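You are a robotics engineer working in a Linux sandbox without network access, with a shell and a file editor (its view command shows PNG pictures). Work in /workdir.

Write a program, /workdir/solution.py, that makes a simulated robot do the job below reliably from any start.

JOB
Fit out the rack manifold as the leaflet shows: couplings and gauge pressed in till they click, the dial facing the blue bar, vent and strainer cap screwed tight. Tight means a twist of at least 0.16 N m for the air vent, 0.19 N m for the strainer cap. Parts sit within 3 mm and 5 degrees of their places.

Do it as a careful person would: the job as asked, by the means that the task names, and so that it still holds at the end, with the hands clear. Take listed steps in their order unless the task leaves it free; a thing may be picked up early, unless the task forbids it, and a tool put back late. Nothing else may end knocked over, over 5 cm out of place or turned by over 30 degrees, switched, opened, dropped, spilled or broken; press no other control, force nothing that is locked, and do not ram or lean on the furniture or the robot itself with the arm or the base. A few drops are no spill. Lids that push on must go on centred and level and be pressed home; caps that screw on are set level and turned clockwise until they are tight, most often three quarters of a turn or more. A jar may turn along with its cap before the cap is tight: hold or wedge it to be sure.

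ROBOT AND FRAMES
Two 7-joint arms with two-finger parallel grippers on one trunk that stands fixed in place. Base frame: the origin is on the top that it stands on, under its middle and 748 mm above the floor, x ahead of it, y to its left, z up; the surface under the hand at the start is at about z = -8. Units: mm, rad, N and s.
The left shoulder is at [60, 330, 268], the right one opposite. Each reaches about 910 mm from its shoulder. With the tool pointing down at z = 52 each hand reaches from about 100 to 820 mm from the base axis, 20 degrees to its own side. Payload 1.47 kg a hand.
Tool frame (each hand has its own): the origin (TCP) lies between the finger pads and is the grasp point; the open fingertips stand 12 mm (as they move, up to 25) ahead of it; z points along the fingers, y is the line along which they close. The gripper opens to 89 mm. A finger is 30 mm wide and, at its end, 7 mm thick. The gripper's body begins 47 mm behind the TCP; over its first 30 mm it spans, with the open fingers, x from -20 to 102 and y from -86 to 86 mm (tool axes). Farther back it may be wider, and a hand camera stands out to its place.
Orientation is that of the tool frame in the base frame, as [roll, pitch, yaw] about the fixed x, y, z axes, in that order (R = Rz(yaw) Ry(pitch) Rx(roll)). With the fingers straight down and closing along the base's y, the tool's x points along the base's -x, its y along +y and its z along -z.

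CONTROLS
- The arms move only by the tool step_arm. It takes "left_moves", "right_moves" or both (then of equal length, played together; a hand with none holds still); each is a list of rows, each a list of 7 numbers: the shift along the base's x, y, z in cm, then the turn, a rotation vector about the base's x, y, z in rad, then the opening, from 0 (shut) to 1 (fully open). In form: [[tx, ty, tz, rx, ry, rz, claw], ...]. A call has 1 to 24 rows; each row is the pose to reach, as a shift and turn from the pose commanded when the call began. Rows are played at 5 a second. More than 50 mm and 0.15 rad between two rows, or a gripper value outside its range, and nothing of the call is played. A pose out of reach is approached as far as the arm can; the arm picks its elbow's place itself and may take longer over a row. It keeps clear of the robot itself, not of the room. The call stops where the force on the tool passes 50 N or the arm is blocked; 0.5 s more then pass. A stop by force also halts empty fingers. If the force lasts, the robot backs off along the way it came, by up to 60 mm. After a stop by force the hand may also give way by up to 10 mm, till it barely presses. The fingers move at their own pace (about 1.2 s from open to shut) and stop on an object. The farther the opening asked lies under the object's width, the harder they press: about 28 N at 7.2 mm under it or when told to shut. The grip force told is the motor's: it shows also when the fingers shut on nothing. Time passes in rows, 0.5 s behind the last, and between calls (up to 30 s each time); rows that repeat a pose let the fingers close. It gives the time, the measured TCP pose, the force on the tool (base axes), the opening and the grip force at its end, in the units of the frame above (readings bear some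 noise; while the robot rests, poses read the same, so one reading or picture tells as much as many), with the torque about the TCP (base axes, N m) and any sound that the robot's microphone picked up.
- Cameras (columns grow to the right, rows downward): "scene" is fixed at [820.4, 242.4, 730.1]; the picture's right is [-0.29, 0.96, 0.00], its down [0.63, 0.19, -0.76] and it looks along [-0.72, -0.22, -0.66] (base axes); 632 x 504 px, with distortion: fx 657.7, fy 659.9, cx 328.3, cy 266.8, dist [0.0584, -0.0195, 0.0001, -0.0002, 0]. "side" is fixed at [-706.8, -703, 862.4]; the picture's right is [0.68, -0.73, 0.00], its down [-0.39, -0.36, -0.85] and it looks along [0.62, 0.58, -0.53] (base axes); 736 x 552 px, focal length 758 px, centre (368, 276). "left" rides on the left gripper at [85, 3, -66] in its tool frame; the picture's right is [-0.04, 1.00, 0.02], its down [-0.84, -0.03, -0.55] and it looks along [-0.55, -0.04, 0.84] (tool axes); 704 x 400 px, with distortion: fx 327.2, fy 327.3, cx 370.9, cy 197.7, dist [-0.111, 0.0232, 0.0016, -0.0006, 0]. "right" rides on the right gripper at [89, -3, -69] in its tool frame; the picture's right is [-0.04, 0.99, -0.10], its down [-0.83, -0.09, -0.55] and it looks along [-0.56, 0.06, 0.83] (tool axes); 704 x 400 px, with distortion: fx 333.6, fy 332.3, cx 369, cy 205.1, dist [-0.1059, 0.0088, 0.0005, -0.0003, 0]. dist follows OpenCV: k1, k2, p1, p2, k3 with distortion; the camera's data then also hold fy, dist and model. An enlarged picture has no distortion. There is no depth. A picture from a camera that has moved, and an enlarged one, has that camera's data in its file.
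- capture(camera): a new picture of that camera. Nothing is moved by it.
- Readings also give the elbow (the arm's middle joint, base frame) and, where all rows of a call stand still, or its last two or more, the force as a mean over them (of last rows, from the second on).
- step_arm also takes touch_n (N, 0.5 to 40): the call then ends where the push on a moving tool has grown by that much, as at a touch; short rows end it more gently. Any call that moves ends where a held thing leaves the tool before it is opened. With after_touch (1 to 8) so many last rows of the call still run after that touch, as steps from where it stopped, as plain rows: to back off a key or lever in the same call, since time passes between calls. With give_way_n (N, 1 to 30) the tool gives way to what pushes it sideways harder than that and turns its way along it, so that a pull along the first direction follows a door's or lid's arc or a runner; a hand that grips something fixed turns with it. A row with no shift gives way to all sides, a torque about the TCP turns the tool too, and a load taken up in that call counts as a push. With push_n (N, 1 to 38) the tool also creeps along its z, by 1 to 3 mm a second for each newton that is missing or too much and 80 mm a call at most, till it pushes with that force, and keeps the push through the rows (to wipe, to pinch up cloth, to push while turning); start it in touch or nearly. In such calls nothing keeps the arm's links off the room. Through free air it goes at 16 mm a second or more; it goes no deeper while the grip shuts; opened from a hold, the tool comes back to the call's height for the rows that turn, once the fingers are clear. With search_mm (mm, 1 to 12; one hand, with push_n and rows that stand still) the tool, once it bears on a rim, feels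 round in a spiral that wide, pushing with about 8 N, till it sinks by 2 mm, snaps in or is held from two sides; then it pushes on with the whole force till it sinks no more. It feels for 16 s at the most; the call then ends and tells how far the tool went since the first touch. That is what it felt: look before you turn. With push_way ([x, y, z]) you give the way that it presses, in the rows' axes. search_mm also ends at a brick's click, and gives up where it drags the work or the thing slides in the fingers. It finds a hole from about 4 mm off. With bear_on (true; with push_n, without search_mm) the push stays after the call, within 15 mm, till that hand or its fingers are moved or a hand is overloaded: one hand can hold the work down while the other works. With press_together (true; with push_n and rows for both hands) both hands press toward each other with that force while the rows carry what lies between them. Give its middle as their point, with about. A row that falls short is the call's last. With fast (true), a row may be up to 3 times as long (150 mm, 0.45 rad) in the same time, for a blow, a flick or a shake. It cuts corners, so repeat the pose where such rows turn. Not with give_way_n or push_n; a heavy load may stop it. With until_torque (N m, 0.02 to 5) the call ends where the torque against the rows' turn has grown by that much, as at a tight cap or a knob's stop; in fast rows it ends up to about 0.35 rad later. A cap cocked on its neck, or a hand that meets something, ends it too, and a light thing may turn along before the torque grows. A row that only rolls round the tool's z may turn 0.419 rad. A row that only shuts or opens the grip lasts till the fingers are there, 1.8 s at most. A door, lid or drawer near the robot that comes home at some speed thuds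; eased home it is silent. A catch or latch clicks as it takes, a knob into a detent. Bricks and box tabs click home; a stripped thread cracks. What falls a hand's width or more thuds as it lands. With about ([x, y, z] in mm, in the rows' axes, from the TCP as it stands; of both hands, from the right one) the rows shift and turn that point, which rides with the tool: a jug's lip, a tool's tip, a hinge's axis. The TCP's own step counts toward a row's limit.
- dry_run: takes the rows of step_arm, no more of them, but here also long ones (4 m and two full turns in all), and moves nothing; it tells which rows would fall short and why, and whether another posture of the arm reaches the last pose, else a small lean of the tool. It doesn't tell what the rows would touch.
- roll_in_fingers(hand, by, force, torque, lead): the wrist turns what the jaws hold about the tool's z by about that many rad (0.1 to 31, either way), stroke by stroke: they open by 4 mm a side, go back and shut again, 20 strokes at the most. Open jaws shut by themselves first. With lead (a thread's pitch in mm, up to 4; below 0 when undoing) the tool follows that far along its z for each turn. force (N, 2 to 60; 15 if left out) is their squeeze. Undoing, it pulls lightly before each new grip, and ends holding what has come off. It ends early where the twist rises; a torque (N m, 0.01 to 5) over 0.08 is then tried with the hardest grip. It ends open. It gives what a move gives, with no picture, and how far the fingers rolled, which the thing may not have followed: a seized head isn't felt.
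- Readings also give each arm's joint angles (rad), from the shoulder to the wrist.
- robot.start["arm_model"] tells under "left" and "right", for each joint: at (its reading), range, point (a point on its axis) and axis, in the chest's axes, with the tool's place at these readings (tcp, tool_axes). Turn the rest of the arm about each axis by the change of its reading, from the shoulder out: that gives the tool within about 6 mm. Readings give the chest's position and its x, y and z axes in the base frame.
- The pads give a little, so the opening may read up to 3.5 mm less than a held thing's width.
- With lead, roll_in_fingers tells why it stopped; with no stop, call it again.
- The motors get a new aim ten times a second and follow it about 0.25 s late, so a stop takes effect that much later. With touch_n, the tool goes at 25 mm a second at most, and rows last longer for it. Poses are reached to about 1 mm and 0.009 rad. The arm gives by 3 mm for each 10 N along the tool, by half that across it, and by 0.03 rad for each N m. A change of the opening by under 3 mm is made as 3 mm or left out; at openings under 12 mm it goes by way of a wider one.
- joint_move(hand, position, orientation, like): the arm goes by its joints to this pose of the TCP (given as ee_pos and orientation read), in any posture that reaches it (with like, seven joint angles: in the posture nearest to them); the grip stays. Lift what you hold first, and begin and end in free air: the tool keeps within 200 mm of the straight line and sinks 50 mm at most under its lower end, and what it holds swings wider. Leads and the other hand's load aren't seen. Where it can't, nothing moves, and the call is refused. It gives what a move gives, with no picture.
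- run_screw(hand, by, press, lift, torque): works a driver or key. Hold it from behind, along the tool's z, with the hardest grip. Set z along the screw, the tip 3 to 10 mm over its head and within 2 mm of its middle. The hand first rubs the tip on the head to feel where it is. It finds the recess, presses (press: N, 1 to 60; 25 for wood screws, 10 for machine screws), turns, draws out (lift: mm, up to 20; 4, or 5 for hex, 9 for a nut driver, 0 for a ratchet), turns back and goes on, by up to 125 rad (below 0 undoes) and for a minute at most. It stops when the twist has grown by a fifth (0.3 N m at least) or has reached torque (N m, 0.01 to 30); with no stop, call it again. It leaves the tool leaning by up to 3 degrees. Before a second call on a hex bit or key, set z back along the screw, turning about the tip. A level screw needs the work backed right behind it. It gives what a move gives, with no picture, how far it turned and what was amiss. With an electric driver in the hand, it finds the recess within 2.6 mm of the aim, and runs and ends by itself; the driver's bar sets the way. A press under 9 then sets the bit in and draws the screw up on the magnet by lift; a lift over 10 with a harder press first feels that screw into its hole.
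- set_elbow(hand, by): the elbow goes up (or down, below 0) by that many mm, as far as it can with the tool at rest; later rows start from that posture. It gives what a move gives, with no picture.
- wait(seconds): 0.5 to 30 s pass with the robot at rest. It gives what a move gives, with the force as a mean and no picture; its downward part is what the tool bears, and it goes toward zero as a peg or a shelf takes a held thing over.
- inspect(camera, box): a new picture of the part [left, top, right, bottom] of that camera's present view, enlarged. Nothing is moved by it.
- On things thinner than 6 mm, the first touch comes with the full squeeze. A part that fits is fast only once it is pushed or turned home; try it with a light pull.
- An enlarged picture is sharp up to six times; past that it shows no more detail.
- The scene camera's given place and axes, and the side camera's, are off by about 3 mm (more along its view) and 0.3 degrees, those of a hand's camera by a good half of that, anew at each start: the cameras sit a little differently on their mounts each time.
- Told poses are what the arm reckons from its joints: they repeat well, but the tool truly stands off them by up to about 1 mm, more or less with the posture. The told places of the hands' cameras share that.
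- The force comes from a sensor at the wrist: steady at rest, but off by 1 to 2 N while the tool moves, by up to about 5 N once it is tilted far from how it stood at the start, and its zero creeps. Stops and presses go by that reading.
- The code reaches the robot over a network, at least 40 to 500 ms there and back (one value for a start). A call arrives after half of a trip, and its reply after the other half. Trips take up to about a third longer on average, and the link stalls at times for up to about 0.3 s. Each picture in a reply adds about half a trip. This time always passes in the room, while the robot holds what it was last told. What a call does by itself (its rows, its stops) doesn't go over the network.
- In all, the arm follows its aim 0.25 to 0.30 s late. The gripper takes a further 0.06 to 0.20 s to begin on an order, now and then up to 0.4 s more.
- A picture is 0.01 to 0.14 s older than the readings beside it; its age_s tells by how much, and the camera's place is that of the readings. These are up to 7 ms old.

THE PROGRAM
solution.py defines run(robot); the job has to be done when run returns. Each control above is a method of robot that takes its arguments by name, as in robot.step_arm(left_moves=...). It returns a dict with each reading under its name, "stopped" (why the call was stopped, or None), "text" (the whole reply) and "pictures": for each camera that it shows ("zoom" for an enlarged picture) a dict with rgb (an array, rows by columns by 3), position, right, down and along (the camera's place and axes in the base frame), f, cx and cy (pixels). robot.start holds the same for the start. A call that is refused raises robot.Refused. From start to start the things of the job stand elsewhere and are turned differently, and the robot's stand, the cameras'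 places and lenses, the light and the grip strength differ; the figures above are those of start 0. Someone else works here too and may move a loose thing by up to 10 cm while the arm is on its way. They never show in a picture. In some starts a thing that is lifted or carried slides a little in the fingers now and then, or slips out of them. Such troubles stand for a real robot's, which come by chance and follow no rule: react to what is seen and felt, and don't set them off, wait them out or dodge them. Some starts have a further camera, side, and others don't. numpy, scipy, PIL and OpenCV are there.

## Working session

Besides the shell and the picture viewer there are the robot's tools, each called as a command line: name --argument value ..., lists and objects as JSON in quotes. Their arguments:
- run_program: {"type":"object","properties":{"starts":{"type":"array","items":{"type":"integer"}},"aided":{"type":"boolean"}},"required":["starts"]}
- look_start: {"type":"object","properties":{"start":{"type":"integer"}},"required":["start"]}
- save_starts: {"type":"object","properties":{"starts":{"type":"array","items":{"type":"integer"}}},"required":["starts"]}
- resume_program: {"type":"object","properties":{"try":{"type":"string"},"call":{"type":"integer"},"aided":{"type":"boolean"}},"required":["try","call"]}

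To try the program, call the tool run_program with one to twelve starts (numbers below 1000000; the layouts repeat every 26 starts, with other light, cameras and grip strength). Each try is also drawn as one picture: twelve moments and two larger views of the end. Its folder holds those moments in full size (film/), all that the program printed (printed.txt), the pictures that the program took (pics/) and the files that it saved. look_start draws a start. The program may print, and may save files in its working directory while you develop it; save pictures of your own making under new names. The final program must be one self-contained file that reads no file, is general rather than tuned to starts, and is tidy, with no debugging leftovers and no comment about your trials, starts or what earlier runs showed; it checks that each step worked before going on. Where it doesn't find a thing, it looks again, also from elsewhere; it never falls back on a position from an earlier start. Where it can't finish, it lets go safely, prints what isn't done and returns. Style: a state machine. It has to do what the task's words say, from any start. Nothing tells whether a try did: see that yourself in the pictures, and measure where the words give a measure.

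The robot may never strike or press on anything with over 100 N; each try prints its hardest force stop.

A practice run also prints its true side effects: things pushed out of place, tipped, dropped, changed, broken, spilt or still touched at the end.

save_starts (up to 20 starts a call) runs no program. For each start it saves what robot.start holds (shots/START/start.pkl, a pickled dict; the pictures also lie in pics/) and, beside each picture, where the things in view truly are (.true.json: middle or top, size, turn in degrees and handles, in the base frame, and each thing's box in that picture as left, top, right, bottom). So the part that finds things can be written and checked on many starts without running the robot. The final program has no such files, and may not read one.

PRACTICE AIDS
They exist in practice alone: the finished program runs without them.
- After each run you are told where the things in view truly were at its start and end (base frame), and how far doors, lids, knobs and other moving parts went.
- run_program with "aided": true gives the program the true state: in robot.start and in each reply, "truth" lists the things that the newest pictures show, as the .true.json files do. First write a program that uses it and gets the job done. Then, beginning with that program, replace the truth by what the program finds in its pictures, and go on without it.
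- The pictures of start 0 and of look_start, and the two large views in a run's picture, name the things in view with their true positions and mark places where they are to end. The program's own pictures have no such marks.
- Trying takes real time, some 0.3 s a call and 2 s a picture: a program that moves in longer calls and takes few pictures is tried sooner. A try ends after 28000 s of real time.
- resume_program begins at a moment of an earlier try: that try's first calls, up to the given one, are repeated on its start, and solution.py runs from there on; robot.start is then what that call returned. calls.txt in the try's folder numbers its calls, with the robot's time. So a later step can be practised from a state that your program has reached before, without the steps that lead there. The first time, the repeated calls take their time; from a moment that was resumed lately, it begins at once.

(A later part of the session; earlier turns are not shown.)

```bash
cd /workdir && cat src/65_parts.py
```

```text
# ----------------------------------------------------------------------------
# The parts
# ----------------------------------------------------------------------------
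# A part's frame lies at the end that goes into the port, with z along the part; a lying part has x upward.
@dataclass(frozen=True)
class Kind:
    """A kind of part. Lengths are in mm at the manifold's scale 1."""
    name: str
    sections: tuple  # from, to, radius and colour of each; the first is the one that it is spotted by
    side_grips: tuple  # for the lying part, the best first: where along it the pads take it, and its width there
    top_grip: tuple  # for the standing part: how far down the fingertips go, and its width there
    entry: float  # how deep it goes into its port without force
    travel: float  # how much deeper it is then pressed or screwed
    twist: float = 0.0  # N m; what it has to be screwed in with
    rests: tuple = ("lying", "standing")  # how it can rest on the bench, the likeliest first
    entry_pushes: tuple = (6,)  # N; the pushes, one after the other, that take it past a seal on its way in
    head: tuple = ()  # place, radius and thickness of a round head whose faces look along x

    @property
    def length(self):
        return self.head[0] + self.head[1] if self.head else max(high for _, high, _, _ in self.sections)

    @property
    def mark(self):
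        """What it is spotted by: the colour, the place along it and roughly the area."""
        low, high, radius, colour = self.sections[0]
        return colour, (low + high) / 2, 2 * radius * max(high - low, 2 * radius)

    @property
    def girth(self):
        """Height of the lying part's axis."""
        return self.head[2] / 2 if self.head else max(radius for _, _, radius, _ in self.sections)


def coupling(colour):
    sections = ((27.5, 53.8, 10.9, colour), (0, 12.2, 6.3, "grey"), (12.2, 17.8, 10.8, "grey"),
                (17.8, 27.5, 9, "grey"), (50, 53.9, 7, None))
    side_grips = tuple((along, 21.8) for along in (41, 34, 48, 25, 15, 8))
    return Kind(f"{colour} coupling", sections, side_grips, (32, 21.8), 6.4, 5.0, entry_pushes=(6, 10, 13, 16))


RED, BLUE = coupling("red"), coupling("blue")
VENT = Kind("air vent", ((8, 42.2, 12, "brass"), (0, 8, 5.6, "brass"), (31, 42.2, 13.1, "brass"),
                         (42.2, 50, 4.6, "any")), ((33, 26), (27, 26), (20, 26), (40, 26), (12, 24)), (24, 26), 3.3, 4.0, 0.16)
STRAINER = Kind("strainer", ((31.3, 36.2, 11.5, "green"), (0, 4.6, 11.5, "green"), (4.6, 31.3, 10.6, None),
                             (36.2, 47.2, 4.5, "green")),
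                ((27, 22.8), (20, 22.8), (34, 22.8), (8, 22.8)), (38.5, 9), 34, 0, 0, ("standing", "lying"))
CAP = Kind("strainer cap", ((-1.5, 23.7, 20.7, "dark"),), ((11, 41.4), (5, 41.4), (0, 41.4)), (8, 41.4), 1.5, 3.2, 0.19, ("standing", "lying"))
GAUGE = Kind("gauge", ((12, 33, 7.4, "brass"), (0, 12, 6.3, "grey"), (12, 18.8, 9.6, "brass")),
             ((54.4, 44.2), (49, 44.2), (60, 44.2), (13, 19.2)), (50, 20.9), 10.0, 1.0, head=(54.4, 22.1, 20.9))
# The leaflet's steps, in their order.
STEPS = {"red 1": RED, "red 2": RED, "red 3": RED, "blue 1": BLUE, "blue 2": BLUE, "blue 3": BLUE,
         "strainer": STRAINER, "cap": CAP, "vent": VENT, "gauge": GAUGE}


class Part:
    def __init__(self, kind, scale, pose):
        self.kind, self.scale, self.pose = kind, scale, pose
        self.doubt = np.inf  # roughly how far off it may be, by the picture that its pose comes from
        self.is_askew = False  # whether it rests in none of the plain ways: tilted, overturned or on another thing

    def at(self, along):
        return self.pose[:3, 3] + along * self.scale * self.pose[:3, 2]

    @property
    def centre(self):
        return self.at(self.kind.length / 2)

    @property
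    def rest(self):
        return "askew" if self.is_askew else "standing" if self.pose[2, 2] > 0.7 else "lying"

    def placed(self, pose):
        return Part(self.kind, self.scale, pose)

    def coloured_solids(self, spare=0.0):
        """Its solids, each with its colour, or with None where that varies."""
        ends = spare / self.scale
        solids = [(Drum(self.at(low - ends), self.at(high + ends), radius * self.scale + spare), colour)
                  for low, high, radius, colour in self.kind.sections]
        if self.kind.head:
            place, radius, thickness = self.kind.head
            half = (thickness / 2 * self.scale + spare) * self.pose[:3, 0]
            solids.append((Drum(self.at(place) - half, self.at(place) + half, radius * self.scale + spare), "grey"))
        return solids

    def solids(self, spare=0.0):
        return [solid for solid, _ in self.coloured_solids(spare)]

    def balls(self):
        """Balls (x, y, z, radius) that roughly fill it."""
        kind = self.kind
        radius = min(kind.girth, kind.length / 2) - 1
        if kind.head or kind.girth > kind.length / 2:
            middle, reach = kind.head[:2] if kind.head else (kind.length / 2, kind.girth)
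            ring = (reach - radius) * np.array([level(angle) for angle in around(8)])
            balls = [(*offset, radius) for offset in (ring[:, ::-1] if kind.head else ring) + middle * UP]
        else:
            balls = [(0, 0, along, radius) for along in np.linspace(21, kind.length - radius - 1, 4)]
        if kind.length > 30:
            balls += [(0, 0, 6, 5), (0, 0, 21, 8)]
        balls = np.array(balls) * self.scale
        return np.c_[carry(self.pose, balls[:, :3]), balls[:, 3]]

    def collides_with(self, part):
        balls = part.balls()
        return clearance(self.solids(), balls[:, :3], balls[:, 3]) < -4


def resting(kind, scale, rest, place, angle, along):
    """A part at rest on the bench, with its point `along` straight above `place`."""
    if rest == "standing":
        return Part(kind, scale, pose_of(turn(angle * UP), place))
    foot = place + scale * (kind.girth * UP - along * level(angle))
    return Part(kind, scale, pose_of(axes_from(level(angle), UP), foot))


class Patch:
    """A square of a picture around a place, in which parts are drawn and compared with what it shows."""

    def __init__(self, view, cover, centre, reach, pitch):
        self.view, self.pitch = view, pitch
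        self.step = pitch * view.focal[0] / view.depth(centre)
        half = int(reach / pitch)
        self.corner = view.project(centre) - half * self.step
        self.pixels = self.corner + self.step * np.indices((2 * half + 1,) * 2).T
        self.rays = view.rays(self.pixels)
        column, row = np.moveaxis(np.clip(self.pixels.round(), 0, view.size - 1).astype(int), -1, 0)
        inside = ((self.pixels >= 0) & (self.pixels <= view.size - 1)).all(-1)
        self.cover = np.where(inside, cover.depth[row, column], 0)
        self.explained = {name: mask[row, column] for name, mask in cover.explains.items()}
        self.shown = {}

    def colour(self, name):
        if name not in self.shown:
            self.shown[name] = sample(self.view.colours[name], self.pixels) / 255
        return self.shown[name]

    def draw(self, part):
        """The part's depth at each point of the patch, and where it shows each of its colours.

        Bare metal shows its own colour only where it does not mirror the bench.
        """
        solids, colours = zip(*part.coloured_solids())
        depths = np.array([solid.hit(self.view.eye, self.rays) for solid in solids])
        depth = depths.min(0)
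        drawn = {}
        for solid, colour, mask in zip(solids, colours, np.isfinite(depths) & (depths == depth)):
            if colour in ("grey", "brass"):
                rays = self.rays[mask]
                mask[mask] = solid.mirror(self.view.eye + rays * depth[mask, None], rays)[:, 2] > 0
            if colour:
                drawn[colour] = mask | drawn.get(colour, False)
        return depth, drawn

    def gain(self, part):
        """The area (square mm) that only the part explains, less the area where it is contradicted."""
        depth, drawn = self.draw(part)
        total = 0.0
        for name, mask in drawn.items():
            votes = np.minimum(2 * self.colour(name) - 1, np.where(self.explained[name], 0.15, 1))
            total += votes[mask & (depth < self.cover)].sum() * (0.3 if name == "any" else 1)
        return total * self.pitch ** 2

    def judge(self, part):
        """The share of the part that is in view, how well its colours match, and how much clutter surrounds it."""
        depth, drawn = self.draw(part)
        seen, body = depth < self.cover, np.isfinite(depth)
        matches = [self.colour(name)[mask & seen].mean() + 0.2 * (name == "grey") for name, mask in drawn.items()
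                   if (mask & seen).sum() > (0.5 if name == "any" else 0.12) * seen.sum()]
        away = ndimage.distance_transform_edt(~body) * self.pitch - 1.5 * self.pitch / self.step
        ring = (away > 1) & (away < 7)
        free = ring & np.isinf(self.cover)
        clutter = self.colour("any")[free].sum() / max(free.sum(), 0.5 * ring.sum(), 1)
        return seen.sum() / max(body.sum(), 1), min(matches, default=0.0), clutter

    def misfit(self, part):
        """A function that tells, for poses near the part's, how the picture differs from the part's drawing."""
        depth, drawn = self.draw(part)
        body = np.isfinite(depth)
        if not body.any():
            return lambda pose: []
        away, nearest = ndimage.distance_transform_edt(~body, return_indices=True)
        depth = depth[tuple(nearest)]
        coloured = np.any(list(drawn.values()), 0)[tuple(nearest)]
        weight = ramp(ndimage.gaussian_filter(coloured * 1.0, 1.4), 0.75, 1)
        used = (away < 5) & (weight > 0) & ~ndimage.binary_dilation(self.cover < depth, iterations=2)
        anchors = carry(inverse(part.pose), self.view.eye + self.rays[used] * depth[used, None])
        layers = []
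        for name, mask in drawn.items():
            mask, zone = (body, mask[tuple(nearest)]) if name == "any" else (mask, True)
            layers.append((ndimage.gaussian_filter(self.colour(name), 1.4),
                           ndimage.gaussian_filter(mask * 1.0, np.hypot(1.4, 0.6 / self.step))[used],
                           (weight * zone * (mask | ~self.explained[name]))[used]))

        def differences(pose):
            places = (self.view.project(carry(pose, anchors)) - self.corner) / self.step
            return np.concatenate([(sample(shown, places) - wanted) * share for shown, wanted, share in layers])

        return differences


class Outline:
    """The outline of a part as it is drawn in a patch, and the edges that the picture shows across it."""
    STEPS = np.linspace(-4.5, 4.5, 37)  # mm

    def __init__(self, patch, part):
        self.view, self.grain = patch.view, patch.pitch / patch.step
        depth = patch.draw(part)[0]
        body = np.isfinite(depth)
        rim = body & ~ndimage.binary_erosion(body) & (depth < ndimage.minimum_filter(patch.cover, 5))
        soft = ndimage.gaussian_filter(body * 1.0, 1.5)
        self.out = -unit(np.stack(np.gradient(soft)[::-1], -1)[rim])
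        self.pixels = patch.pixels[rim] + 0.45 * patch.step * self.out
        self.anchors = carry(inverse(part.pose), self.view.eye + patch.rays[rim] * depth[rim, None])
        self.drawn_at = patch.pixels[rim]
        across = self.pixels[:, None] + self.out[:, None] * self.STEPS[:, None] / self.grain
        reach = max(0.6, 0.3 / self.grain) * self.out[:, None]
        inner, outer = (np.stack([sample(layer, across + side * reach) for layer in self.view.layers], -1)
                        for side in (-1, 1))
        self.edges = norm(outer - inner) / (norm(outer + inner) / 2 + 150)

    def moved(self, pose):
        """How far outward each point of the outline goes as the part takes a pose."""
        return ((self.view.project(carry(pose, self.anchors)) - self.drawn_at) * self.out).sum(-1) * self.grain

    def near_edges(self, pose, reach):
        return self.edges * np.exp(-0.5 * ((self.STEPS - self.moved(pose)[:, None]) / reach) ** 2)

    def misfit(self, pose, reach):
        """A function that tells, for poses near the given one, how far the outline is from the edges within reach."""
        near = self.near_edges(pose, reach)
        places, trust = near ** 4 @ self.STEPS / ((near ** 4).sum(1) + 1e-12), ramp(near.max(1), 0.01, 0.06)
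        return lambda pose: 0.5 * trust * reach * np.arctan((self.moved(pose) - places) / reach)


def fit_part(part, sights, move, doubt, pitches=(2.2, 1.2)):
    """The part moved to where pictures show first its colours, then its outline.

    `move` makes a pose of numbers, each good to about `doubt`.
    """
    def settle(start, misfits):
        def differences(numbers):
            pose = move(part, numbers * doubt)
            return np.concatenate([misfit(pose) for misfit in misfits] + [0.3 * numbers])

        numbers = least_squares(differences, start, ftol=1e-3, xtol=1e-3, max_nfev=10).x
        return numbers, part.placed(move(part, numbers * doubt))

    numbers, found = np.zeros(len(doubt)), part
    for pitch in pitches:
        numbers, found = settle(numbers, [patch_for(view, cover, found, pitch).misfit(found) for view, cover in sights])
    patches = [patch_for(view, cover, found, 0.7) for view, cover in sights]
    colours, outlines = [patch.misfit(found) for patch in patches], [Outline(patch, found) for patch in patches]
    for reach in (1.6, 1.2, 0.8):
        numbers, found = settle(numbers, colours + [outline.misfit(found.pose, reach) for outline in outlines])
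    return found


def slide_on_bench(part, numbers):
    return shifted(turned(part.pose, numbers[2] * UP, part.centre), [*numbers[:2], 0])


def fit_on_bench(part, sights):
    doubt = np.array([5, 5, 0.3 if part.rest == "lying" or part.kind.head else 0])
    return fit_part(part, sights, slide_on_bench, doubt)


def tumble(part, numbers):
    return shifted(turned(part.pose, part.pose[:3, :3] @ numbers[3:], part.centre), numbers[:3])


def patch_for(view, cover, part, pitch):
    slant = norm(part.centre - view.eye) / view.depth(part.centre)
    reach = 1.1 * slant * part.scale * np.hypot(part.kind.length / 2, part.kind.girth)
    return Patch(view, cover, part.centre, reach + 8 + 4 * pitch, pitch)


def blots(view, cover, colour, area, bench):
    """The middles (pixels) of the unexplained blots of a colour that are very roughly of an area."""
    mask = ((view.colours[colour] > 127) & ~cover.explains[colour]).astype(np.uint8)
    # Holes and shadows are dark too, but narrow.
    radius, least = (int(7 * view.focal[0] / (view.eye[2] - bench)), 0.4) if colour == "dark" else (1, 0.15)
    _, _, stats, centres = cv2.connectedComponentsWithStats(cv2.morphologyEx(mask, cv2.MORPH_OPEN, disc(radius)))
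    places = view.on_level(centres, bench)
    shares = stats[:, 4] * (view.depth(places) / view.focal[0]) ** 2 / area
    return centres[(shares > least) & (shares < 4) & (norm(places) < 1100)]


def spot_parts(view, cover, kind, scale, bench):
    """Guesses at parts of a kind: for each blot of its colour, the best pose for each way to rest."""
    marks, high = [(*kind.mark, kind.rests)], kind.sections[0][1]
    if kind.head:
        marks.append(("grey", kind.head[0], 2 * kind.head[1] * kind.head[2], ["standing"]))
    for colour, along, area, rests in marks:
        for pixel in blots(view, cover, colour, area, bench):
            patch = Patch(view, cover, view.on_level(pixel, bench + 15), 75, 2.5)
            if (patch.colour("any") * np.isinf(patch.cover)).mean() > 0.45:
                continue
            for rest in rests:
                angles = around(18) if rest == "lying" else around(6) / 2 if kind.head else [0]
                heights = [kind.girth] if rest == "lying" else [along] if kind.head else [along, high]
                places = [view.on_level(pixel, bench + height * scale) - height * scale * UP for height in heights]
                best = max((resting(kind, scale, rest, place, angle, along) for angle in angles for place in places),
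                           key=patch.gain)
                if patch.gain(best) > (300 if colour in ("grey", "dark") else 0):
                    yield best


def confirm_part(view, cover, part, fixtures):
    """The part fitted to a picture, or None if the picture does not bear it out."""
    grain = view.depth(part.centre) / view.focal[0]
    part = fit_on_bench(part, [(view, cover)])
    patch = patch_for(view, cover, part, 1.0)
    (in_view, match, clutter), gain, balls = patch.judge(part), patch.gain(part), part.balls()
    overlap = -clearance(fixtures, balls[:, :3], balls[:, 3])
    part.doubt = grain / max(in_view * unit(view.eye - part.centre)[2], 0.1) ** 2
    part.marks = in_view, match, clutter, gain, overlap  #DBG
    if DBG.off == "all": print("      ", view.n, part.kind.name, part.rest, part.centre, np.array(part.marks))  #DBG
    plain = in_view > 0.45 and match > 0.55 and clutter < 0.3 and gain > {CAP: 400, GAUGE: 250}.get(part.kind, 100)
    return part if plain and overlap < 2 + 1.5 * grain else None


def support(part, sights):
    """How well the pictures (each a view and its cover) bear a part out: the sum of their gains, and its match."""
    gains, matches = [], []
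    for view, cover in sights:
        if view.shows(part.centre):
            patch = patch_for(view, cover, part, 1.5)
            in_view, match, _ = patch.judge(part)
            gains.append(patch.gain(part))
            matches += [match] if in_view > 0.6 else []
    return sum(gains), np.mean(matches) if matches else None


def locate_part(kind, scale, sights, place):
    """The part, in whatever pose, that best explains pictures from several sides of a place; or None."""
    colour, along, area = kind.mark
    spots = place + np.reshape([lattice([-50, -50], [50, 50], 3, height) for height in range(0, 120, 3)], (-1, 3))
    votes = 0
    for view, cover in sights:
        fresh = np.float32(view.colours[colour]) * np.where(cover.explains[colour], 0.3, 1)
        blur = 0.28 * np.sqrt(area) * view.focal[0] / view.depth(place)
        votes = votes + sample(cv2.GaussianBlur(fresh, (0, 0), blur), view.project(spots))
    if votes.max() < 35 * len(sights):
        return None
    spot = spots[(votes >= 0.9 * votes.max()) & (norm(spots - spots[votes.argmax()]) < 25)].mean(0)
    patches = [Patch(view, cover, spot, 1.2 * kind.length + 15, 3.0) for view, cover in sights]
    guesses = [Part(kind, scale, pose_of(axes_from(way, UP) @ turn(roll * UP), spot - along * scale * way))
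               for way in all_around(90) for roll in around(6 if kind.head else 1) / 2]
    guesses.sort(key=lambda guess: -sum(patch.gain(guess) for patch in patches))
    doubt, fits = np.array([5, 5, 5, 0.3, 0.3, 0.3 if kind.head else 0]), []
    while guesses:
        fits.append(fit_part(guesses[0], sights, tumble, doubt, (3.0, 2.2, 1.2)))
        guesses = [guess for guess in guesses if guess.pose[:3, 2] @ guesses[0].pose[:3, 2] < 0.8]
    part = fit_part(max(fits, key=lambda fit: likeness(fit, sights)), sights, tumble, doubt, (1.2,))
    part.is_askew = True
    return part


def likeness(part, sights):
    """A part's gain in the pictures, weighted by the share of its outline at which they show an edge."""
    outlines = [Outline(patch_for(view, cover, part, 0.7), part) for view, cover in sights]
    edges = np.concatenate([outline.near_edges(part.pose, 0.8).max(1) / (outline.edges.max(1) + 0.02)
                            for outline in outlines])
    return support(part, sights)[0] * edges.sum() / max(len(edges), 1)


def is_reversed(cap, sights):
    """Whether pictures show the cap's dark hollow at its top rather than at its foot."""
    low, high, radius, _ = cap.kind.sections[0]
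    spokes = np.array([share * level(angle) for angle in around(24) for share in (0.25, 0.5, 0.65, 0.75)])
    faces = np.array([cap.at(along) + radius * cap.scale * spokes @ cap.pose[:3, :3].T for along in (low, high)])
    votes = 0.0
    for view, cover in sights:
        facing, pixels = unit(view.eye - cap.centre) @ cap.pose[:3, 2], view.project(faces)
        if (sample(np.minimum(cover.depth, 1000), pixels) > view.depth(faces))[int(facing > 0)].all():
            light = np.log(sample(view.grey, pixels) + 6)
            darkness = np.percentile(light, 85) - np.percentile(light[int(facing > 0)], 25)
            if DBG.off == "all": print("    ", np.array([facing, darkness]), end="")  #DBG
            votes += facing ** 3 * (darkness - 1.2 + 0.85 * abs(cap.pose[2, 2]))
    return votes > 0


def slip_seen(view, cover, part, tool):
    """How far a hand's camera sees a part off its place between the pads, and how well it matches there."""
    across = unit(np.cross(tool[:3, 1], part.centre - view.eye))

    def slide(held, numbers):
        return shifted(held.pose, numbers[0] * across)

    patch = Patch(view, cover, part.centre, 70, 1.5)
    found = max((part.placed(slide(part, [shift])) for shift in range(-16, 17, 4)),
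                key=lambda guess: patch.gain(guess) - 4 * norm(guess.centre - part.centre))
    found = fit_part(found, [(view, cover)], slide, np.array([3.0]), (1.2, 0.6))
    return (found.centre - part.centre) @ across, patch_for(view, cover, found, 0.6).judge(found)[1]


def dial_marks(view, gauge):
    """The share of the gauge's face toward a camera that is taken up by fine dark marks."""
    place, radius, thickness = gauge.kind.head
    side = np.sign((view.eye - gauge.at(place)) @ gauge.pose[:3, 0])
    grid = lattice([-radius, -radius], [radius, radius], 0.3, side * thickness / 2)
    face = view.flat(view.grey, gauge.at(place) + gauge.scale * grid[..., ::-1] @ gauge.pose[:3, :3].T)
    face = np.log(cv2.GaussianBlur(face, (0, 0), 0.8) + 10)
    marks = cv2.morphologyEx(face, cv2.MORPH_BLACKHAT, disc(5)) > 0.2
    return marks[norm(grid[..., :2]) < 0.75 * radius].mean()
```

```bash
cd /workdir && ls; ls runs 2>/dev/null | tail -30; ls tools; cat tools/sum.sh
```

```text
__pycache__
bak
dbg.pkl
exp
pics
runs
shots
solution.py
src
start0
tools
view
030_start14
030_start5
031_start5
032_start0
033_start1
033_start17
033_start24
034_start160
034_start165
035_start182
035_start183
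035_start184
035_start185
036_start186
036_start187
036_start188
036_start189
036_start190
036_start191
037_start192
037_start193
037_start194
038_start195
038_start196
038_start197
039_start195
039_start197
040_start218
040_start219
040_start220
acc.py
acc2.py
at.py
build.py
cam.py
carry.py
carve.py
ctx.py
det1.py
ed.py
fitc.py
held.py
leaf.py
lg.sh
loc.py
log.sh
manifolds.pkl
meas1.py
mock.py
mont.py
odd.py
oddv.py
off.py
ov.py
plan1.py
plot.py
pv.py
res.py
res.sh
room_0.pkl
room_1.pkl
room_10.pkl
room_11.pkl
room_12.pkl
room_13.pkl
room_14.pkl
room_15.pkl
room_16.pkl
room_17.pkl
room_18.pkl
room_19.pkl
room_2.pkl
room_20.pkl
room_21.pkl
room_22.pkl
room_23.pkl
room_24.pkl
room_25.pkl
room_3.pkl
room_4.pkl
room_5.pkl
room_6.pkl
room_7.pkl
room_8.pkl
room_9.pkl
rooms.py
selfc.py
selfc2.py
selfc3.py
slips.py
stray.py
stray2.py
sum.sh
sv.py
t1.py
tight.py
touch.py
truth.py
why.py
why2.py
why3.py
# sum.sh RUNPREFIX : setbacks etc. of each try
for d in /workdir/runs/$1*; do echo "== $(basename $d) $(tail -1 $d/log.txt | cut -d']' -f1) refused $(grep -c '\] refused' $d/log.txt)"; grep -h 'SETBACK\|UNSEEN' $d/log.txt | sed 's/ cpu[0-9]* real[0-9]*//' | cut -c1-130 | head -${2:-10}; done
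```

```bash
cd /workdir && for d in runs/035_* runs/036_* runs/040_*; do echo "$(basename $d) $(grep -h '\] manifold' $d/log.txt | tail -1 | cut -d']' -f2 | cut -c1-60) BENCH: $(grep -h 'BENCH error' $d/log.txt | sed 's/.*error //' | tr '\n' ' ') PRESS: $(grep -h '\] PRESS ' $d/log.txt | sed 's/.*high //' | tr '\n' ' ')"; done; grep -h '\] manifold\|\] view' runs/040_start220/log.txt | cut -c1-250
```

```text
035_start182  manifold [223.06 -85.27  -8.62 -84.47 101.92 BENCH: -0.01 0.3 -0.57 0.37 0.22 0.21 -0.34 0.29  PRESS: -0.71 1.83 
035_start183  manifold [ 300.36 -303.95  -10.67  -94.36  102.57 BENCH: 1.77 0.31 1.74 0.18 1.8 1.39 1.37 1.56 0.09  PRESS: -0.41 -1.25 -0.64 -0.34 3.07 1.75 1.83 1.9 1.9 1.96 1.9 1.82 1.97 2.01 1.66 1.91 1.79 1.9 1.99 1.94 1.79 2.07 1.85 1.81 1.94 1.67 1.77 
035_start184  manifold [ 328.33 -244.59   -1.55  -85.98  102.22 BENCH: 0.08 -0.27 -0.21 0.35 0.32 0.39 0.24 -0.12  PRESS: 0.66 0.33 0.18 1.7 
035_start185  manifold [ 265.43 -291.78   -6.54  -96.31  102.63 BENCH: -0.09 0.05 0.03 -0.2 -0.28 -0.14 -0.1 0.16  PRESS: -1.22 1.6 
036_start186  manifold [ 277.44 -206.1    -8.74  -96.94  104.31 BENCH: -0.35 -0.26 -0.62 -0.66 -0.49 -1.14 -2.1  PRESS: -2.03 -0.76 
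036_start187  manifold [ 337.95 -292.76  -11.33  -89.36  105.26 BENCH: 1.98 1.6 1.62 2.24 1.44 2.63 2.01 2.24 3.02  PRESS: 0.7 0.85 0.63 0.89 0.62 2.19 
036_start188  manifold [533.78 -11.62  -6.3  177.92 103.55 BENCH: 0.7 0.59 0.21 0.83 0.67 -0.05 0.09 -0.58 -0.77  PRESS: -0.6 -0.56 -0.67 
036_start189  manifold [ 269.43 -107.1    -5.74  -50.37  102.21 BENCH: 1.24 0.93 0.57 0.95 0.55 0.81 0.02 0.39  PRESS: -0.25 0.69 
036_start190  manifold [ 296.12 -186.03   -9.13  -88.81  108.49 BENCH: 0.85 0.92 0.99 0.83 -0.59 0.29 0.28 -0.25  PRESS: -1.22 -0.76 -0.44 1.0 0.93 
036_start191  manifold [ 272.05 -255.     -3.81  -86.91  104.2  BENCH: 0.99 1.08 0.77 1.07 1.33 1.1 0.83 1.09 1.11 1.12 1.13  PRESS: 0.73 -0.57 -0.27 -0.05 0.82 
040_start218  manifold [ 321.41 -136.75   -6.33  -85.21  106.73 BENCH: -1.27 -1.5 -1.13 -1.23 -1.29 -0.38 -0.13 -0.9 None  PRESS: -2.6 -2.79 -1.95 -1.04 -1.48 
040_start219  manifold [ 293.62 -210.07    0.65  -88.34  103.92 BENCH: -0.49 -1.04 -0.22 -0.21 -0.72 -1.5 -1.51 -1.51  PRESS: -1.54 -1.51 -1.2 -0.13 -1.4 
040_start220  manifold [ 330.48 -146.73   -5.14  -83.47  102.56 BENCH: -2.59 -1.69 -2.23 -2.06 -2.3 -2.14 None None  PRESS: -1.47 None None None -2.32 -2.5 
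[3 3s cpu1 real5] view scene 12.0 [ 334.02 -138.71   -8.17   -1.45    1.02]
[4 3s cpu1 real6] view right 0.0 None
[5 3s cpu1 real6] view left 0.0 None
[6 3s cpu1 real7] view side 12.0 [ 328.94 -133.03   -9.49   -1.46    1.04]
[10 11s cpu2 real13] view right 12.0 [ 328.74 -142.7    -9.59   -1.46    1.04]
[12 13s cpu2 real15] view right 0.0 None
[14 16s cpu2 real17] view right 12.0 [ 332.65 -149.96   -9.4    -1.46    1.04]
[21 30s cpu2 real27] view left 0.0 None
[21 30s cpu3 real27] manifold [ 331.09 -147.25   -1.66  -83.51  102.63] {'left': array([ 0., -0.,  0.]), 'right': array([0.3 , 0.98, 0.36]), 'scene': array([ 0.1 , -0.59, -0.66]), 'side': array([-0.,  0., -0.])}
[44 74s cpu5 real60] manifold [ 330.48 -146.73   -5.14  -83.47  102.56] {'left': array([-0.54,  2.03,  0.18]), 'right': array([0.94, 1.69, 3.41]), 'scene': array([ 0.17, -0.43, -0.46]), 'side': array([-0., -0.,  0.])}
```

```bash
cd /workdir && ls runs/040_start220 | head -20; grep -v '\]   \. ' runs/040_start220/log.txt | sed 's/ cpu[0-9]* real[0-9]*//' | cut -c1-150 | sed -n 14,75p
```

```text
calls.txt
dbg.pkl
film
film.png
log.txt
pics
printed.txt
solution.py
[44 74s] PLAN red coupling [ 129.41 -114.18    6.04] lying left red 1 cost 3.62 z [-0.8  -0.18 -0.57] x [ 0.56  0.13 -0.82] open 39.36
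[44 74s] STATE pick red 1
[50 118s] posture off [-0.43 -0.    0.44 -0.   -0.02  0.01  0.02] [ 0.28  0.02 -0.1   2.13 -1.48  0.04  1.18]
[52 121s] TRUE red coupling [ 129.35 -113.63    6.04]
[56 130s] BENCH error -2.59
[58 133s] TAKE miss [-1.69 -0.78  2.53] width 22.1 22.36
[59 135s] STATE insert red 1
[59 135s] refused [ 1.12 -0.39 -0.12  2.82 -1.54  0.15 -0.46] joint_move was refused: it found no way there; nothing moved
[63 145s] HELD slip 0.6 match 0.73 red coupling [349.53 -41.59 147.71]
[66 149s] HELD slip 0.1 match 0.75 red coupling [349.29 -41.44  93.04]
[67 153s] SET red coupling depth 6.56 short 3.54 [ 0.74 -0.53  3.4 ]
[68 155s] SINK 3.5 [ 1.3 -1.6  3.8] [ 0.34 -0.13]
[69 156s] SINK 2.7 [-0.3 -0.6  5.1] [ 0.44 -0.13]
[70 157s] SINK 2.4 [ 0.1 -1.2  7.3] [ 0.24 -0.03]
[71 158s] SINK 0.2 [ 2.  -2.   5.8] [ 0.14 -0.23]
[72 160s] SINK -0.3 [-0.1 -0.7  9. ] [ 0.14 -0.23]
[72 160s] ENTERED 0 0 -0.3
[73 161s] PUSH 14 94.0 [ 0.5  0.3 12.5] False
[74 163s] PUSH 18 93.5 [ 1.1 -1.5 15.1] False
[75 164s] PUSH 22 92.8 [-0.2 -0.9 19.8] False
[76 165s] PUSH 25 89.2 [ 1.8 -2.1 18.4] True
[79 170s] PULL 8.0
[81 173s] STATE leave_in_port red 1
[84 178s] STATE fasten red 1
[84 178s] STATE step_done red 1
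[84 178s] STATE choose red 1
[84 178s] PLAN red coupling [254.48  14.15   6.04] lying right red 2 cost 3.86 z [-0.94  0.   -0.34] x [ 0.34  0.   -0.94] open 39.36
[84 178s] STATE pick red 2
[94 203s] TRUE red coupling [253.63  14.79   6.04]
[98 212s] BENCH error -1.69
[100 216s] TAKE miss [ 0.34 -0.5   2.41] width 21.8 22.36
[101 218s] STATE insert red 2
[104 222s] HELD slip -1.6 match 0.78 red coupling [355.89 -92.66 147.98]
[107 227s] HELD slip -1.2 match 0.81 red coupling [355.22 -92.31  92.76]
[108 231s] SET red coupling depth 6.56 short 2.83 [ 0.11 -0.4   2.84]
[109 232s] SINK 1.94 [-0.3 -0.8  3.9] [ 0.31 -0.1 ]
[110 233s] SINK 1.44 [0.  0.5 5.1] [ 0.31 -0.4 ]
[111 234s] SINK 0.84 [0.5 0.7 6.9] [-0.19 -0.5 ]
[112 236s] SINK 0.54 [1.  0.7 7.5] [-0.29 -0.6 ]
[113 237s] SINK -1.36 [0.2 1.6 5.6] [-0.39 -0.4 ]
[114 238s] SINK -1.76 [-0.5 -0.6  8. ] [-0.69 -0.2 ]
[115 239s] SINK -1.76 [0.  0.4 8.8] [-0.69 -0.3 ]
[115 239s] ENTERED 0 0 -1.76
[116 241s] STATE leave_in_port red 2
[119 245s] STATE fasten red 2
[119 245s] STATE press red 2
[124 256s] PRESS red coupling high -1.47
[125 258s] PUSH 10.0 128.4 [1.  0.2 8.3] False
[126 259s] PUSH 14.0 127.5 [ 1.4  0.5 12.2] False
[127 261s] PUSH 18.0 126.7 [ 0.5  0.1 16. ] False
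[128 262s] PUSH 22.0 122.9 [ 2.4  1.  13.7] True
[130 265s] PRESSED -1.9
[131 267s] STATE step_done red 2
[131 267s] STATE choose red 2
[131 267s] PLAN red coupling [191.28 279.28   6.04] lying right red 3 cost 4.24 z [-0.92 -0.21 -0.34] x [-0.33 -0.07  0.94] open 39.36
[131 267s] STATE pick red 3
[134 272s] TRUE red coupling [192.57 279.2    6.04]
[138 282s] BENCH error -2.23
[140 285s] TAKE miss [0.42 0.54 1.93] width 21.8 22.36
[141 286s] STATE insert red 3
[144 291s] HELD slip -2.7 match 0.75 red coupling [ 360.99 -143.68  147.91]
[147 296s] HELD slip -2.8 match 0.78 red coupling [ 360.94 -143.43   92.51]
```

```bash
cd /workdir && grep -h -A1 'CREDIBLE' runs/03[789]*/log.txt runs/040*/log.txt | grep -v '^--\|\]   \. ' | sed 's/ cpu[0-9]* real[0-9]*//' | cut -c1-140; cat tools/ed.py
```

```text
[261 537s] CREDIBLE 1.44 0.96 -21.69
[261 537s] STRAY blue coupling [196.33 323.84   6.2 ] [-0.19 -0.98  0.02] 1.02
[164 353s] CREDIBLE 1.46 0.9 -21.85
[164 353s] STRAY red coupling [327.99 320.17   3.91] [ 0.99 -0.15  0.  ] True [0.91] 1.45
[188 366s] CREDIBLE 1.41 0.91 -21.7
[188 366s] STRAY red coupling [ 161.75 -184.46   10.83] [-1.   -0.1   0.02] True [0.93] 1.21
[525 1049s] CREDIBLE 0.62 0.98 -24.45
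[525 1049s] STRAY air vent [ 483.05 -417.94   12.85] [-0.29  0.96 -0.02] True [0.96] 1.41
[557 1090s] CREDIBLE -0.11 0.42 -54.79
[583 1147s] CREDIBLE 0.31 0.7 -25.22
[583 1147s] STRAY air vent [649.65 376.28  33.23] [ 0.34 -0.94 -0.08] False [0.99] 21.68
def sub(f,a,b,n=1):
    import glob
    p=glob.glob('/workdir/src/%s*.py'%f)[0]; s=open(p).read(); assert s.count(a)>=1,(f,a); assert n!=1 or s.count(a)==1,('many',f,a); open(p,'w').write(s.replace(a,b))
def between(f,a,z,b):
    import glob
    p=glob.glob('/workdir/src/%s*.py'%f)[0]; s=open(p).read(); i=s.index(a); j=s.index(z,i+1) if z else len(s); open(p,'w').write(s[:i]+b+s[j:])
```

```bash
cd /workdir && cat src/50_plan.py; sed -n 1,60p src/20_arm.py
```

```text
# ----------------------------------------------------------------------------
# Planning of clear postures and ways
# ----------------------------------------------------------------------------
TRAVEL_GAP = 10.0


class NoWay(Setback):
    """No clear way was found; nothing has moved."""


def ball_gap(centres, radii, other_centres, other_radii):
    squares = ((centres ** 2).sum(-1)[..., :, None] + (other_centres ** 2).sum(-1)[..., None, :]
               - 2 * centres @ np.swapaxes(other_centres, -1, -2))
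    return (np.sqrt(np.maximum(squares, 0)) - radii[:, None] - other_radii).min((-1, -2))


class Planner:
    """Plans for one arm, with its jaws at a given opening and perhaps a load, among given solids."""

    def __init__(self, rig, hand, solids, opening=None, load=None, hazard=None, other_parked=False, leeway=0.0):
        self.rig, self.hand, self.arm, self.solids = rig, hand, rig.arms[hand], solids
        self.hazard = hazard  # tells, for places, how bad it would be if the load fell from there
        opening = max(rig.opening(hand), rig.jaws[hand]) if opening is None else opening
        palm = palm_balls(rig.mounts[hand]) + [0, 0, 0, 3]
        load = np.empty((0, 4)) if load is None else load
        self.tool = np.vstack([palm, finger_balls(opening), load])
        fingers = [(0, side * (opening / 2 + out), tip_reach(opening) - back, 20)
                   for side in (-1, 1) for out, back in ((4, 12), (30, 65))]
        self.rough_tool = np.vstack([palm[8:], fingers, load])
        # The robot lets a hand a few mm at most into these balls around the columns of its arms.
        columns = np.array([(*arm.shoulder[:2], *ball) for arm in rig.arms.values() for ball in ((66, 89), (164, 78))])
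        self.columns = columns[:, :3], columns[:, 3] - leeway
        self.hand_balls = self.tool[:len(self.tool) - len(load)]
        partner = rig.arms[other(hand)]
        posture = park_posture(partner) if other_parked else rig.joints(other(hand))
        points, directions, tool = partner.chain(posture[None])
        centres, radii = partner.link_balls(points, directions)
        self.partner = (np.vstack([centres[0], carry(tool[0], [[20, 0, -110], [0, 0, -30]])]), np.r_[radii, 100, 90])

    @staticmethod
    def placed(poses, balls):
        return balls[:, :3] @ np.swapaxes(poses[:, :3, :3], 1, 2) + poses[:, None, :3, 3]

    def tool_gap(self, poses, enough=20.0):
        """Gap between the hand alone and the room, for each pose."""
        return clearance(self.solids, self.placed(poses, self.tool), self.tool[:, 3], enough)

    def column_gap(self, poses):
        return ball_gap(self.placed(poses, self.hand_balls), self.hand_balls[:, 3], *self.columns)

    def gap(self, joints):
        """Gap between the whole arm and everything else, for each posture."""
        points, directions, poses = self.arm.chain(joints)
        links, link_radii = self.arm.link_balls(points, directions)
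        outer = np.concatenate([links[:, 11:], self.placed(poses, self.rough_tool)], 1)
        radii = np.r_[link_radii[11:], self.rough_tool[:, 3]]
        own = np.min([self.column_gap(poses), ball_gap(links[:, 11:], link_radii[11:], *self.columns),
                      ball_gap(outer[:, 2:], radii[2:], links[:, :6], link_radii[:6]) - 18,
                      ball_gap(outer[:, 8:], radii[8:], links[:, 9:12], link_radii[9:12]) - 10,
                      ball_gap(outer, radii, *self.partner) - 18,
                      ball_gap(links[:, 5:11], link_radii[5:11], *self.partner) - 18], 0)
        room = np.minimum(self.tool_gap(poses), clearance(self.solids, links[:, 5:], link_radii[5:] + 10, 20.0))
        return np.where(own > 0, room, np.minimum(room, own))

    def trace(self, joints, ways):
        """Follows ways (one a row, each a series of poses) from postures.

        Gives the postures at their ends and the least gap on each; below 0 where the arm cannot follow.
        """
        joints, least = joints.copy(), np.full(len(joints), np.inf)
        for k in range(ways.shape[1]):
            rows = np.flatnonzero(least > 0)
            if not len(rows):
                break
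            found, reached = self.arm.solve(ways[rows, k], joints[rows])
            smooth = reached & (self.arm.room(found) > JOINT_MARGIN) & (np.abs(found - joints[rows]).max(1) < 0.7)
            joints[rows] = found
            least[rows] = np.minimum(least[rows], np.where(smooth, self.gap(found), -1))
        return joints, least

    def reach(self, poses, lifts=None, start=None):
        """Clear postures for the poses; with `lifts`, those from which the hand comes straight down these shifts.

        Gives the index of the pose, the posture and a cost, one entry a posture.
        The cost includes the way from the posture `start`, or from the present one.
        """
        start = self.rig.joints(self.hand) if start is None else start
        poses = np.asarray(poses).reshape(-1, 4, 4)
        nothing = np.empty(0, int), np.empty((0, 7)), np.empty(0)
        clear = np.flatnonzero(self.tool_gap(poses, 1.0) > 0) if len(poses) else []
        if not len(clear):
            return nothing
        index, joints = self.arm.postures(poses[clear], start)
        if not len(index):
            return nothing
        gap = self.gap(joints)
        index, joints, gap = clear[index[gap > 0]], joints[gap > 0], gap[gap > 0]
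        cost = self.arm.strain(joints) + 2 * ramp(gap, 6, 0)
        if lifts is not None and len(index):
            ways = np.repeat(poses[index, None], 4, 1)
            ways[:, :, :3, 3] += lifts[index, None] * np.array([[0.15], [0.4], [0.7], [1]])
            joints, least = self.trace(joints, ways)
            index, joints, cost = index[least > 0], joints[least > 0], cost[least > 0]
        if not len(index):
            return nothing
        free = self.gap(joints) > 0.5 * TRAVEL_GAP
        cost = np.maximum(cost, self.arm.strain(joints)) + self.exposure(start, joints)
        cost += (0.4 if self.hazard else 0.12) * norm((joints - start) * [1, 1, 1, 1, 0.8, 0.8, 0.5])
        return index[free], joints[free], cost[free]

    def exposure(self, starts, ends):
        """For lines in joint space, the length (m) of the load's way, weighted by the hazard on it."""
        joints = starts + np.linspace(0, 1, 7)[:, None, None] * (ends - starts)
        if not self.hazard or not joints.size:
            return 0.0
        places = self.arm.chain(joints.reshape(-1, 7))[2][:, :3, 3].reshape(7, -1, 3)
        return (norm(np.diff(places, axis=0)) * self.hazard((places[1:] + places[:-1]) / 2)).sum(0) / 1000

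    def low_postures(self, start, goal, chance):
        """Postures between two others, with the tool hardly higher than it is at these."""
        share = chance.uniform(0.1, 0.9, (50, 1))
        joints = start + share * (goal - start) + chance.normal(0, 0.1, (50, 7))
        poses, (first, last) = self.arm.chain(joints)[2], self.arm.chain(np.array([start, goal]))[2][:, :3, 3]
        poses[:, :3, 3] = first + share * (last - first) + chance.normal(0, 60, (50, 3))
        poses[:, 2, 3] = max(first[2], last[2]) + chance.uniform(-20, 90, 50)
        joints, reached = self.arm.solve(poses, joints)
        return joints[reached]

    def raised(self, joints):
        """Postures with the tool ever higher above where `joints` has it."""
        pose, found = self.arm.chain(joints[None])[2][0], [joints]
        for height in (50, 120, 200, 280):
            posture, reached = self.arm.solve(shifted(pose, height * UP)[None], found[-1][None])
            if not reached[0]:
                break
            found.append(posture[0])
        return found[1:]

    def way(self, goal):
        """Postures that lead from the present one to `goal`, joined by straight lines in joint space."""
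        start = self.rig.joints(self.hand)
        ends = np.array([start, goal])
        end_gaps = self.gap(ends)
        if end_gaps[1] < -3:
            raise NoWay(f"no room for the {self.hand} arm")
        upright = []
        for place, joints in zip(self.arm.chain(ends)[2][:, :3, 3], ends):
            swing = self.arm.sense * heading(place - self.arm.shoulder)
            upright += [[swing, -0.25, 0, 1.75, roll, 1.55, joints[6]] for roll in (0, joints[4])]
        nodes = np.array([start, goal, *self.raised(start), *self.raised(goal), *upright])
        chance = np.random.default_rng(0)
        if self.hazard:
            nodes = np.vstack([nodes, self.low_postures(start, goal, chance)])
        checked = {}
        for extra in (0, 40, 80, 120):
            share = chance.random((extra, 1))
            strewn = (nodes[chance.integers(len(nodes), size=extra)] * share
                      + nodes[chance.integers(len(nodes), size=extra)] * (1 - share) + chance.normal(0, 0.3, (extra, 7)))
            fresh = strewn if extra else nodes[2:]
            fresh = fresh[(self.arm.room(fresh) > JOINT_MARGIN) & (self.gap(fresh) > TRAVEL_GAP)]
            nodes = np.vstack([nodes if extra else ends, fresh])
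            route = self.shortest_clear_route(nodes, end_gaps, checked)
            if route:
                return list(nodes[route[1:]])
        raise NoWay(f"no clear way for the {self.hand} arm")

    def shortest_clear_route(self, nodes, end_gaps, checked):
        """The shortest route from node 0 to node 1; an edge is checked only once a route would use it."""
        lengths = norm((nodes[:, None] - nodes) * [1, 1, 1, 1, 0.6, 0.6, 0.3]) + 0.4
        a, b = np.triu_indices(len(nodes), 1)
        lengths[a, b] = lengths[b, a] = lengths[a, b] + 4 * self.exposure(nodes[a], nodes[b])
        for _ in range(150):
            for (a, b), clear in checked.items():
                if not clear:
                    lengths[a, b] = lengths[b, a] = np.inf
            before = dijkstra(lengths, indices=0, return_predecessors=True)[1]
            if before[1] < 0:
                return None
            route = [1]
            while route[0]:
                route.insert(0, int(before[route[0]]))
            for a, b in zip(route, route[1:]):
                if (a, b) not in checked:
                    span = np.abs(nodes[b] - nodes[a]).max()
                    share = np.linspace(0, 1, int(span / 0.03) + 2)
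                    need = np.full(len(share), TRAVEL_GAP)
                    for node, distance in ((a, share * span), (b, (1 - share) * span)):
                        if node < 2:
                            need = np.minimum(need, end_gaps[node] - 1 + 15 * distance)
                    checked[a, b] = (self.gap(nodes[a] + share[:, None] * (nodes[b] - nodes[a])) >= need).all()
                if not checked[a, b]:
                    break
            else:
                return route
        return None

    def legs(self, start, goal):
        """Cuts a line in joint space into legs on which the tool keeps near a straight line."""
        share = np.linspace(0, 1, 13)[:, None]
        places = self.arm.chain(start + share * (goal - start))[2][:, :3, 3]
        bow = norm(places - (places[0] + share * (places[-1] - places[0]))).max()
        dip = places[[0, -1], 2].min() - places[:, 2].min()
        if bow < 150 and dip < 35 and np.abs(goal - start).max() < 2.4:
            return [goal]
        middle = (start + goal) / 2
        return self.legs(start, middle) + self.legs(middle, goal)

    def steer(self, goal, pose):
        """Leads the tool row by row along the line to a posture, leaving the elbow to the robot."""
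        start = self.rig.joints(self.hand)
        share = np.linspace(0, 1, int(np.abs(goal - start).sum() / 0.1) + 2)[1:, None]
        poses = list(self.arm.chain(start + share * (goal - start))[2])
        if self.rig.follow(self.hand, rows_through(self.rig.aim[self.hand], poses[:-1] + [pose])):
            raise Setback(f"the {self.hand} arm was stopped on its way")

    def travel(self, goal, pose=None):
        """Brings the arm to the posture `goal` (and the tool exactly to `pose`) on a clear way."""
        for _ in range(5):
            stops = [self.rig.joints(self.hand)] + self.way(goal)
            legs = [leg for a, b in zip(stops, stops[1:]) for leg in self.legs(a, b)]
            ends = list(self.arm.chain(np.array(legs))[2])
            ends[-1] = ends[-1] if pose is None else pose
            for leg, end in zip(legs, ends):
                try:
                    self.rig.swing(self.hand, leg, end)
                except Refusal:
                    DBG.log("refused", leg.round(2), __import__("sys").exc_info()[1])  #DBG
                    self.steer(leg, end)
                if leg is legs[-1]:
                    return
                if np.abs(self.rig.joints(self.hand) - leg).max() > 0.35:
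                    DBG.log("posture off", (self.rig.joints(self.hand) - leg).round(2), leg.round(2))  #DBG
                    break
        raise Setback(f"the {self.hand} arm does not take the planned posture")


def park_posture(arm):
    """High up and turned outward, so that the arm and the bulge of its shoulder are away from the work."""
    return np.array([arm.sense * (2.2 if arm.shoulder[1] > 0 else -2.8), -0.25, 0, 1.4, 0, 1.9, 0])
# ----------------------------------------------------------------------------
# The robot's body: shape and kinematics
# ----------------------------------------------------------------------------
HANDS = ("left", "right")
FULL_OPENING = 88.7
PAD_HALF_WIDTH = 16.0
JOINT_MARGIN = 0.09
JOINT_STIFFNESS = np.array([1500, 1150, 750, 780, 800, 700, 800.0])  # N m per rad


def other(hand):
    return HANDS[hand == "left"]


def tip_reach(opening):
    """How far the fingertips stand ahead of the TCP at this opening."""
    return float(np.interp(opening, [0, 15, 30, 45, 60, 75, 89], [24.2, 24.8, 24.6, 23.4, 21.0, 17.2, 12.0]))


def finger_balls(opening):
    """Balls (x, y, z, radius; tool frame) that cover both fingers and their links."""
    tip, face = tip_reach(opening), opening / 2
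    balls = [(x, face + 3.2, tip - z, 3.3) for x in (-13, -6.5, 0, 6.5, 13) for z in (3.1, 9)]
    balls += [(x, face + 4, tip - z, 4.2) for x in (-12, 0, 12) for z in (15, 22, 30, 37)]
    balls += [(x, face + 8.5, tip - z, 4.3) for x in (-4, 4) for z in (12, 20, 28, 36)]
    balls += [(x, face + 9.5, tip - 46, 8.5) for x in (-7, 7)]
    balls += [(0, face + 26, tip - 61, 11), (0, face + 43 - opening / 8, tip - 69 - opening / 8, 11)]
    balls = np.array(balls)
    return np.vstack([balls, balls * [1, -1, 1, 1]])


def palm_balls(mount):
    """Balls that cover the gripper's body and the camera on its mount (tool frame)."""
    camera = mount[:3, 3] - 15 * mount[:3, 2]
    balls = [(x, y, -61, 15) for x in (-11, 11) for y in (-36, -12, 12, 36)]
    balls += [(0, y, -85, 31) for y in (-24, 0, 24)] + [(0, y, -115, 37) for y in (-16, 16)]
    balls += [(0, 0, -147, 46), (0, 0, -180, 42), (0, 42, -172, 16), (-42, 0, -94, 23), (-42, 0, -116, 23)]
    balls += [(*camera, 21), (*((camera + [37, 0, -125]) / 2), 14)]
    return np.array(balls)


def stand_solids(arms):
    """The post between the arms, and the column under each arm."""
    solids = [Drum([0, 0, -30], [0, 0, 45], 53), Drum([0, 0, 0], [0, 0, 90], 40),
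              Box(np.eye(4), [-118, -30, 78], [72, 30, 110]), Drum([0, 0, 100], [-210, 0, 920], 27)]
    for arm in arms:
        foot = arm.shoulder * [1, 1, 0]
        solids += [Drum(foot - 30 * UP, foot + 12 * UP, 64), Drum(foot, arm.shoulder, 50)]
    return solids


def foot_plates(arms):
    return [Box(pose_of(np.eye(3), arm.shoulder * [1, 1, 0]), [-93, -67, -30], [82, 67, 1]) for arm in arms]


class Arm:
    """Kinematics of one arm, for many postures at a time."""

    def __init__(self, model, chest):
        self.at = np.array(model["at"])
```

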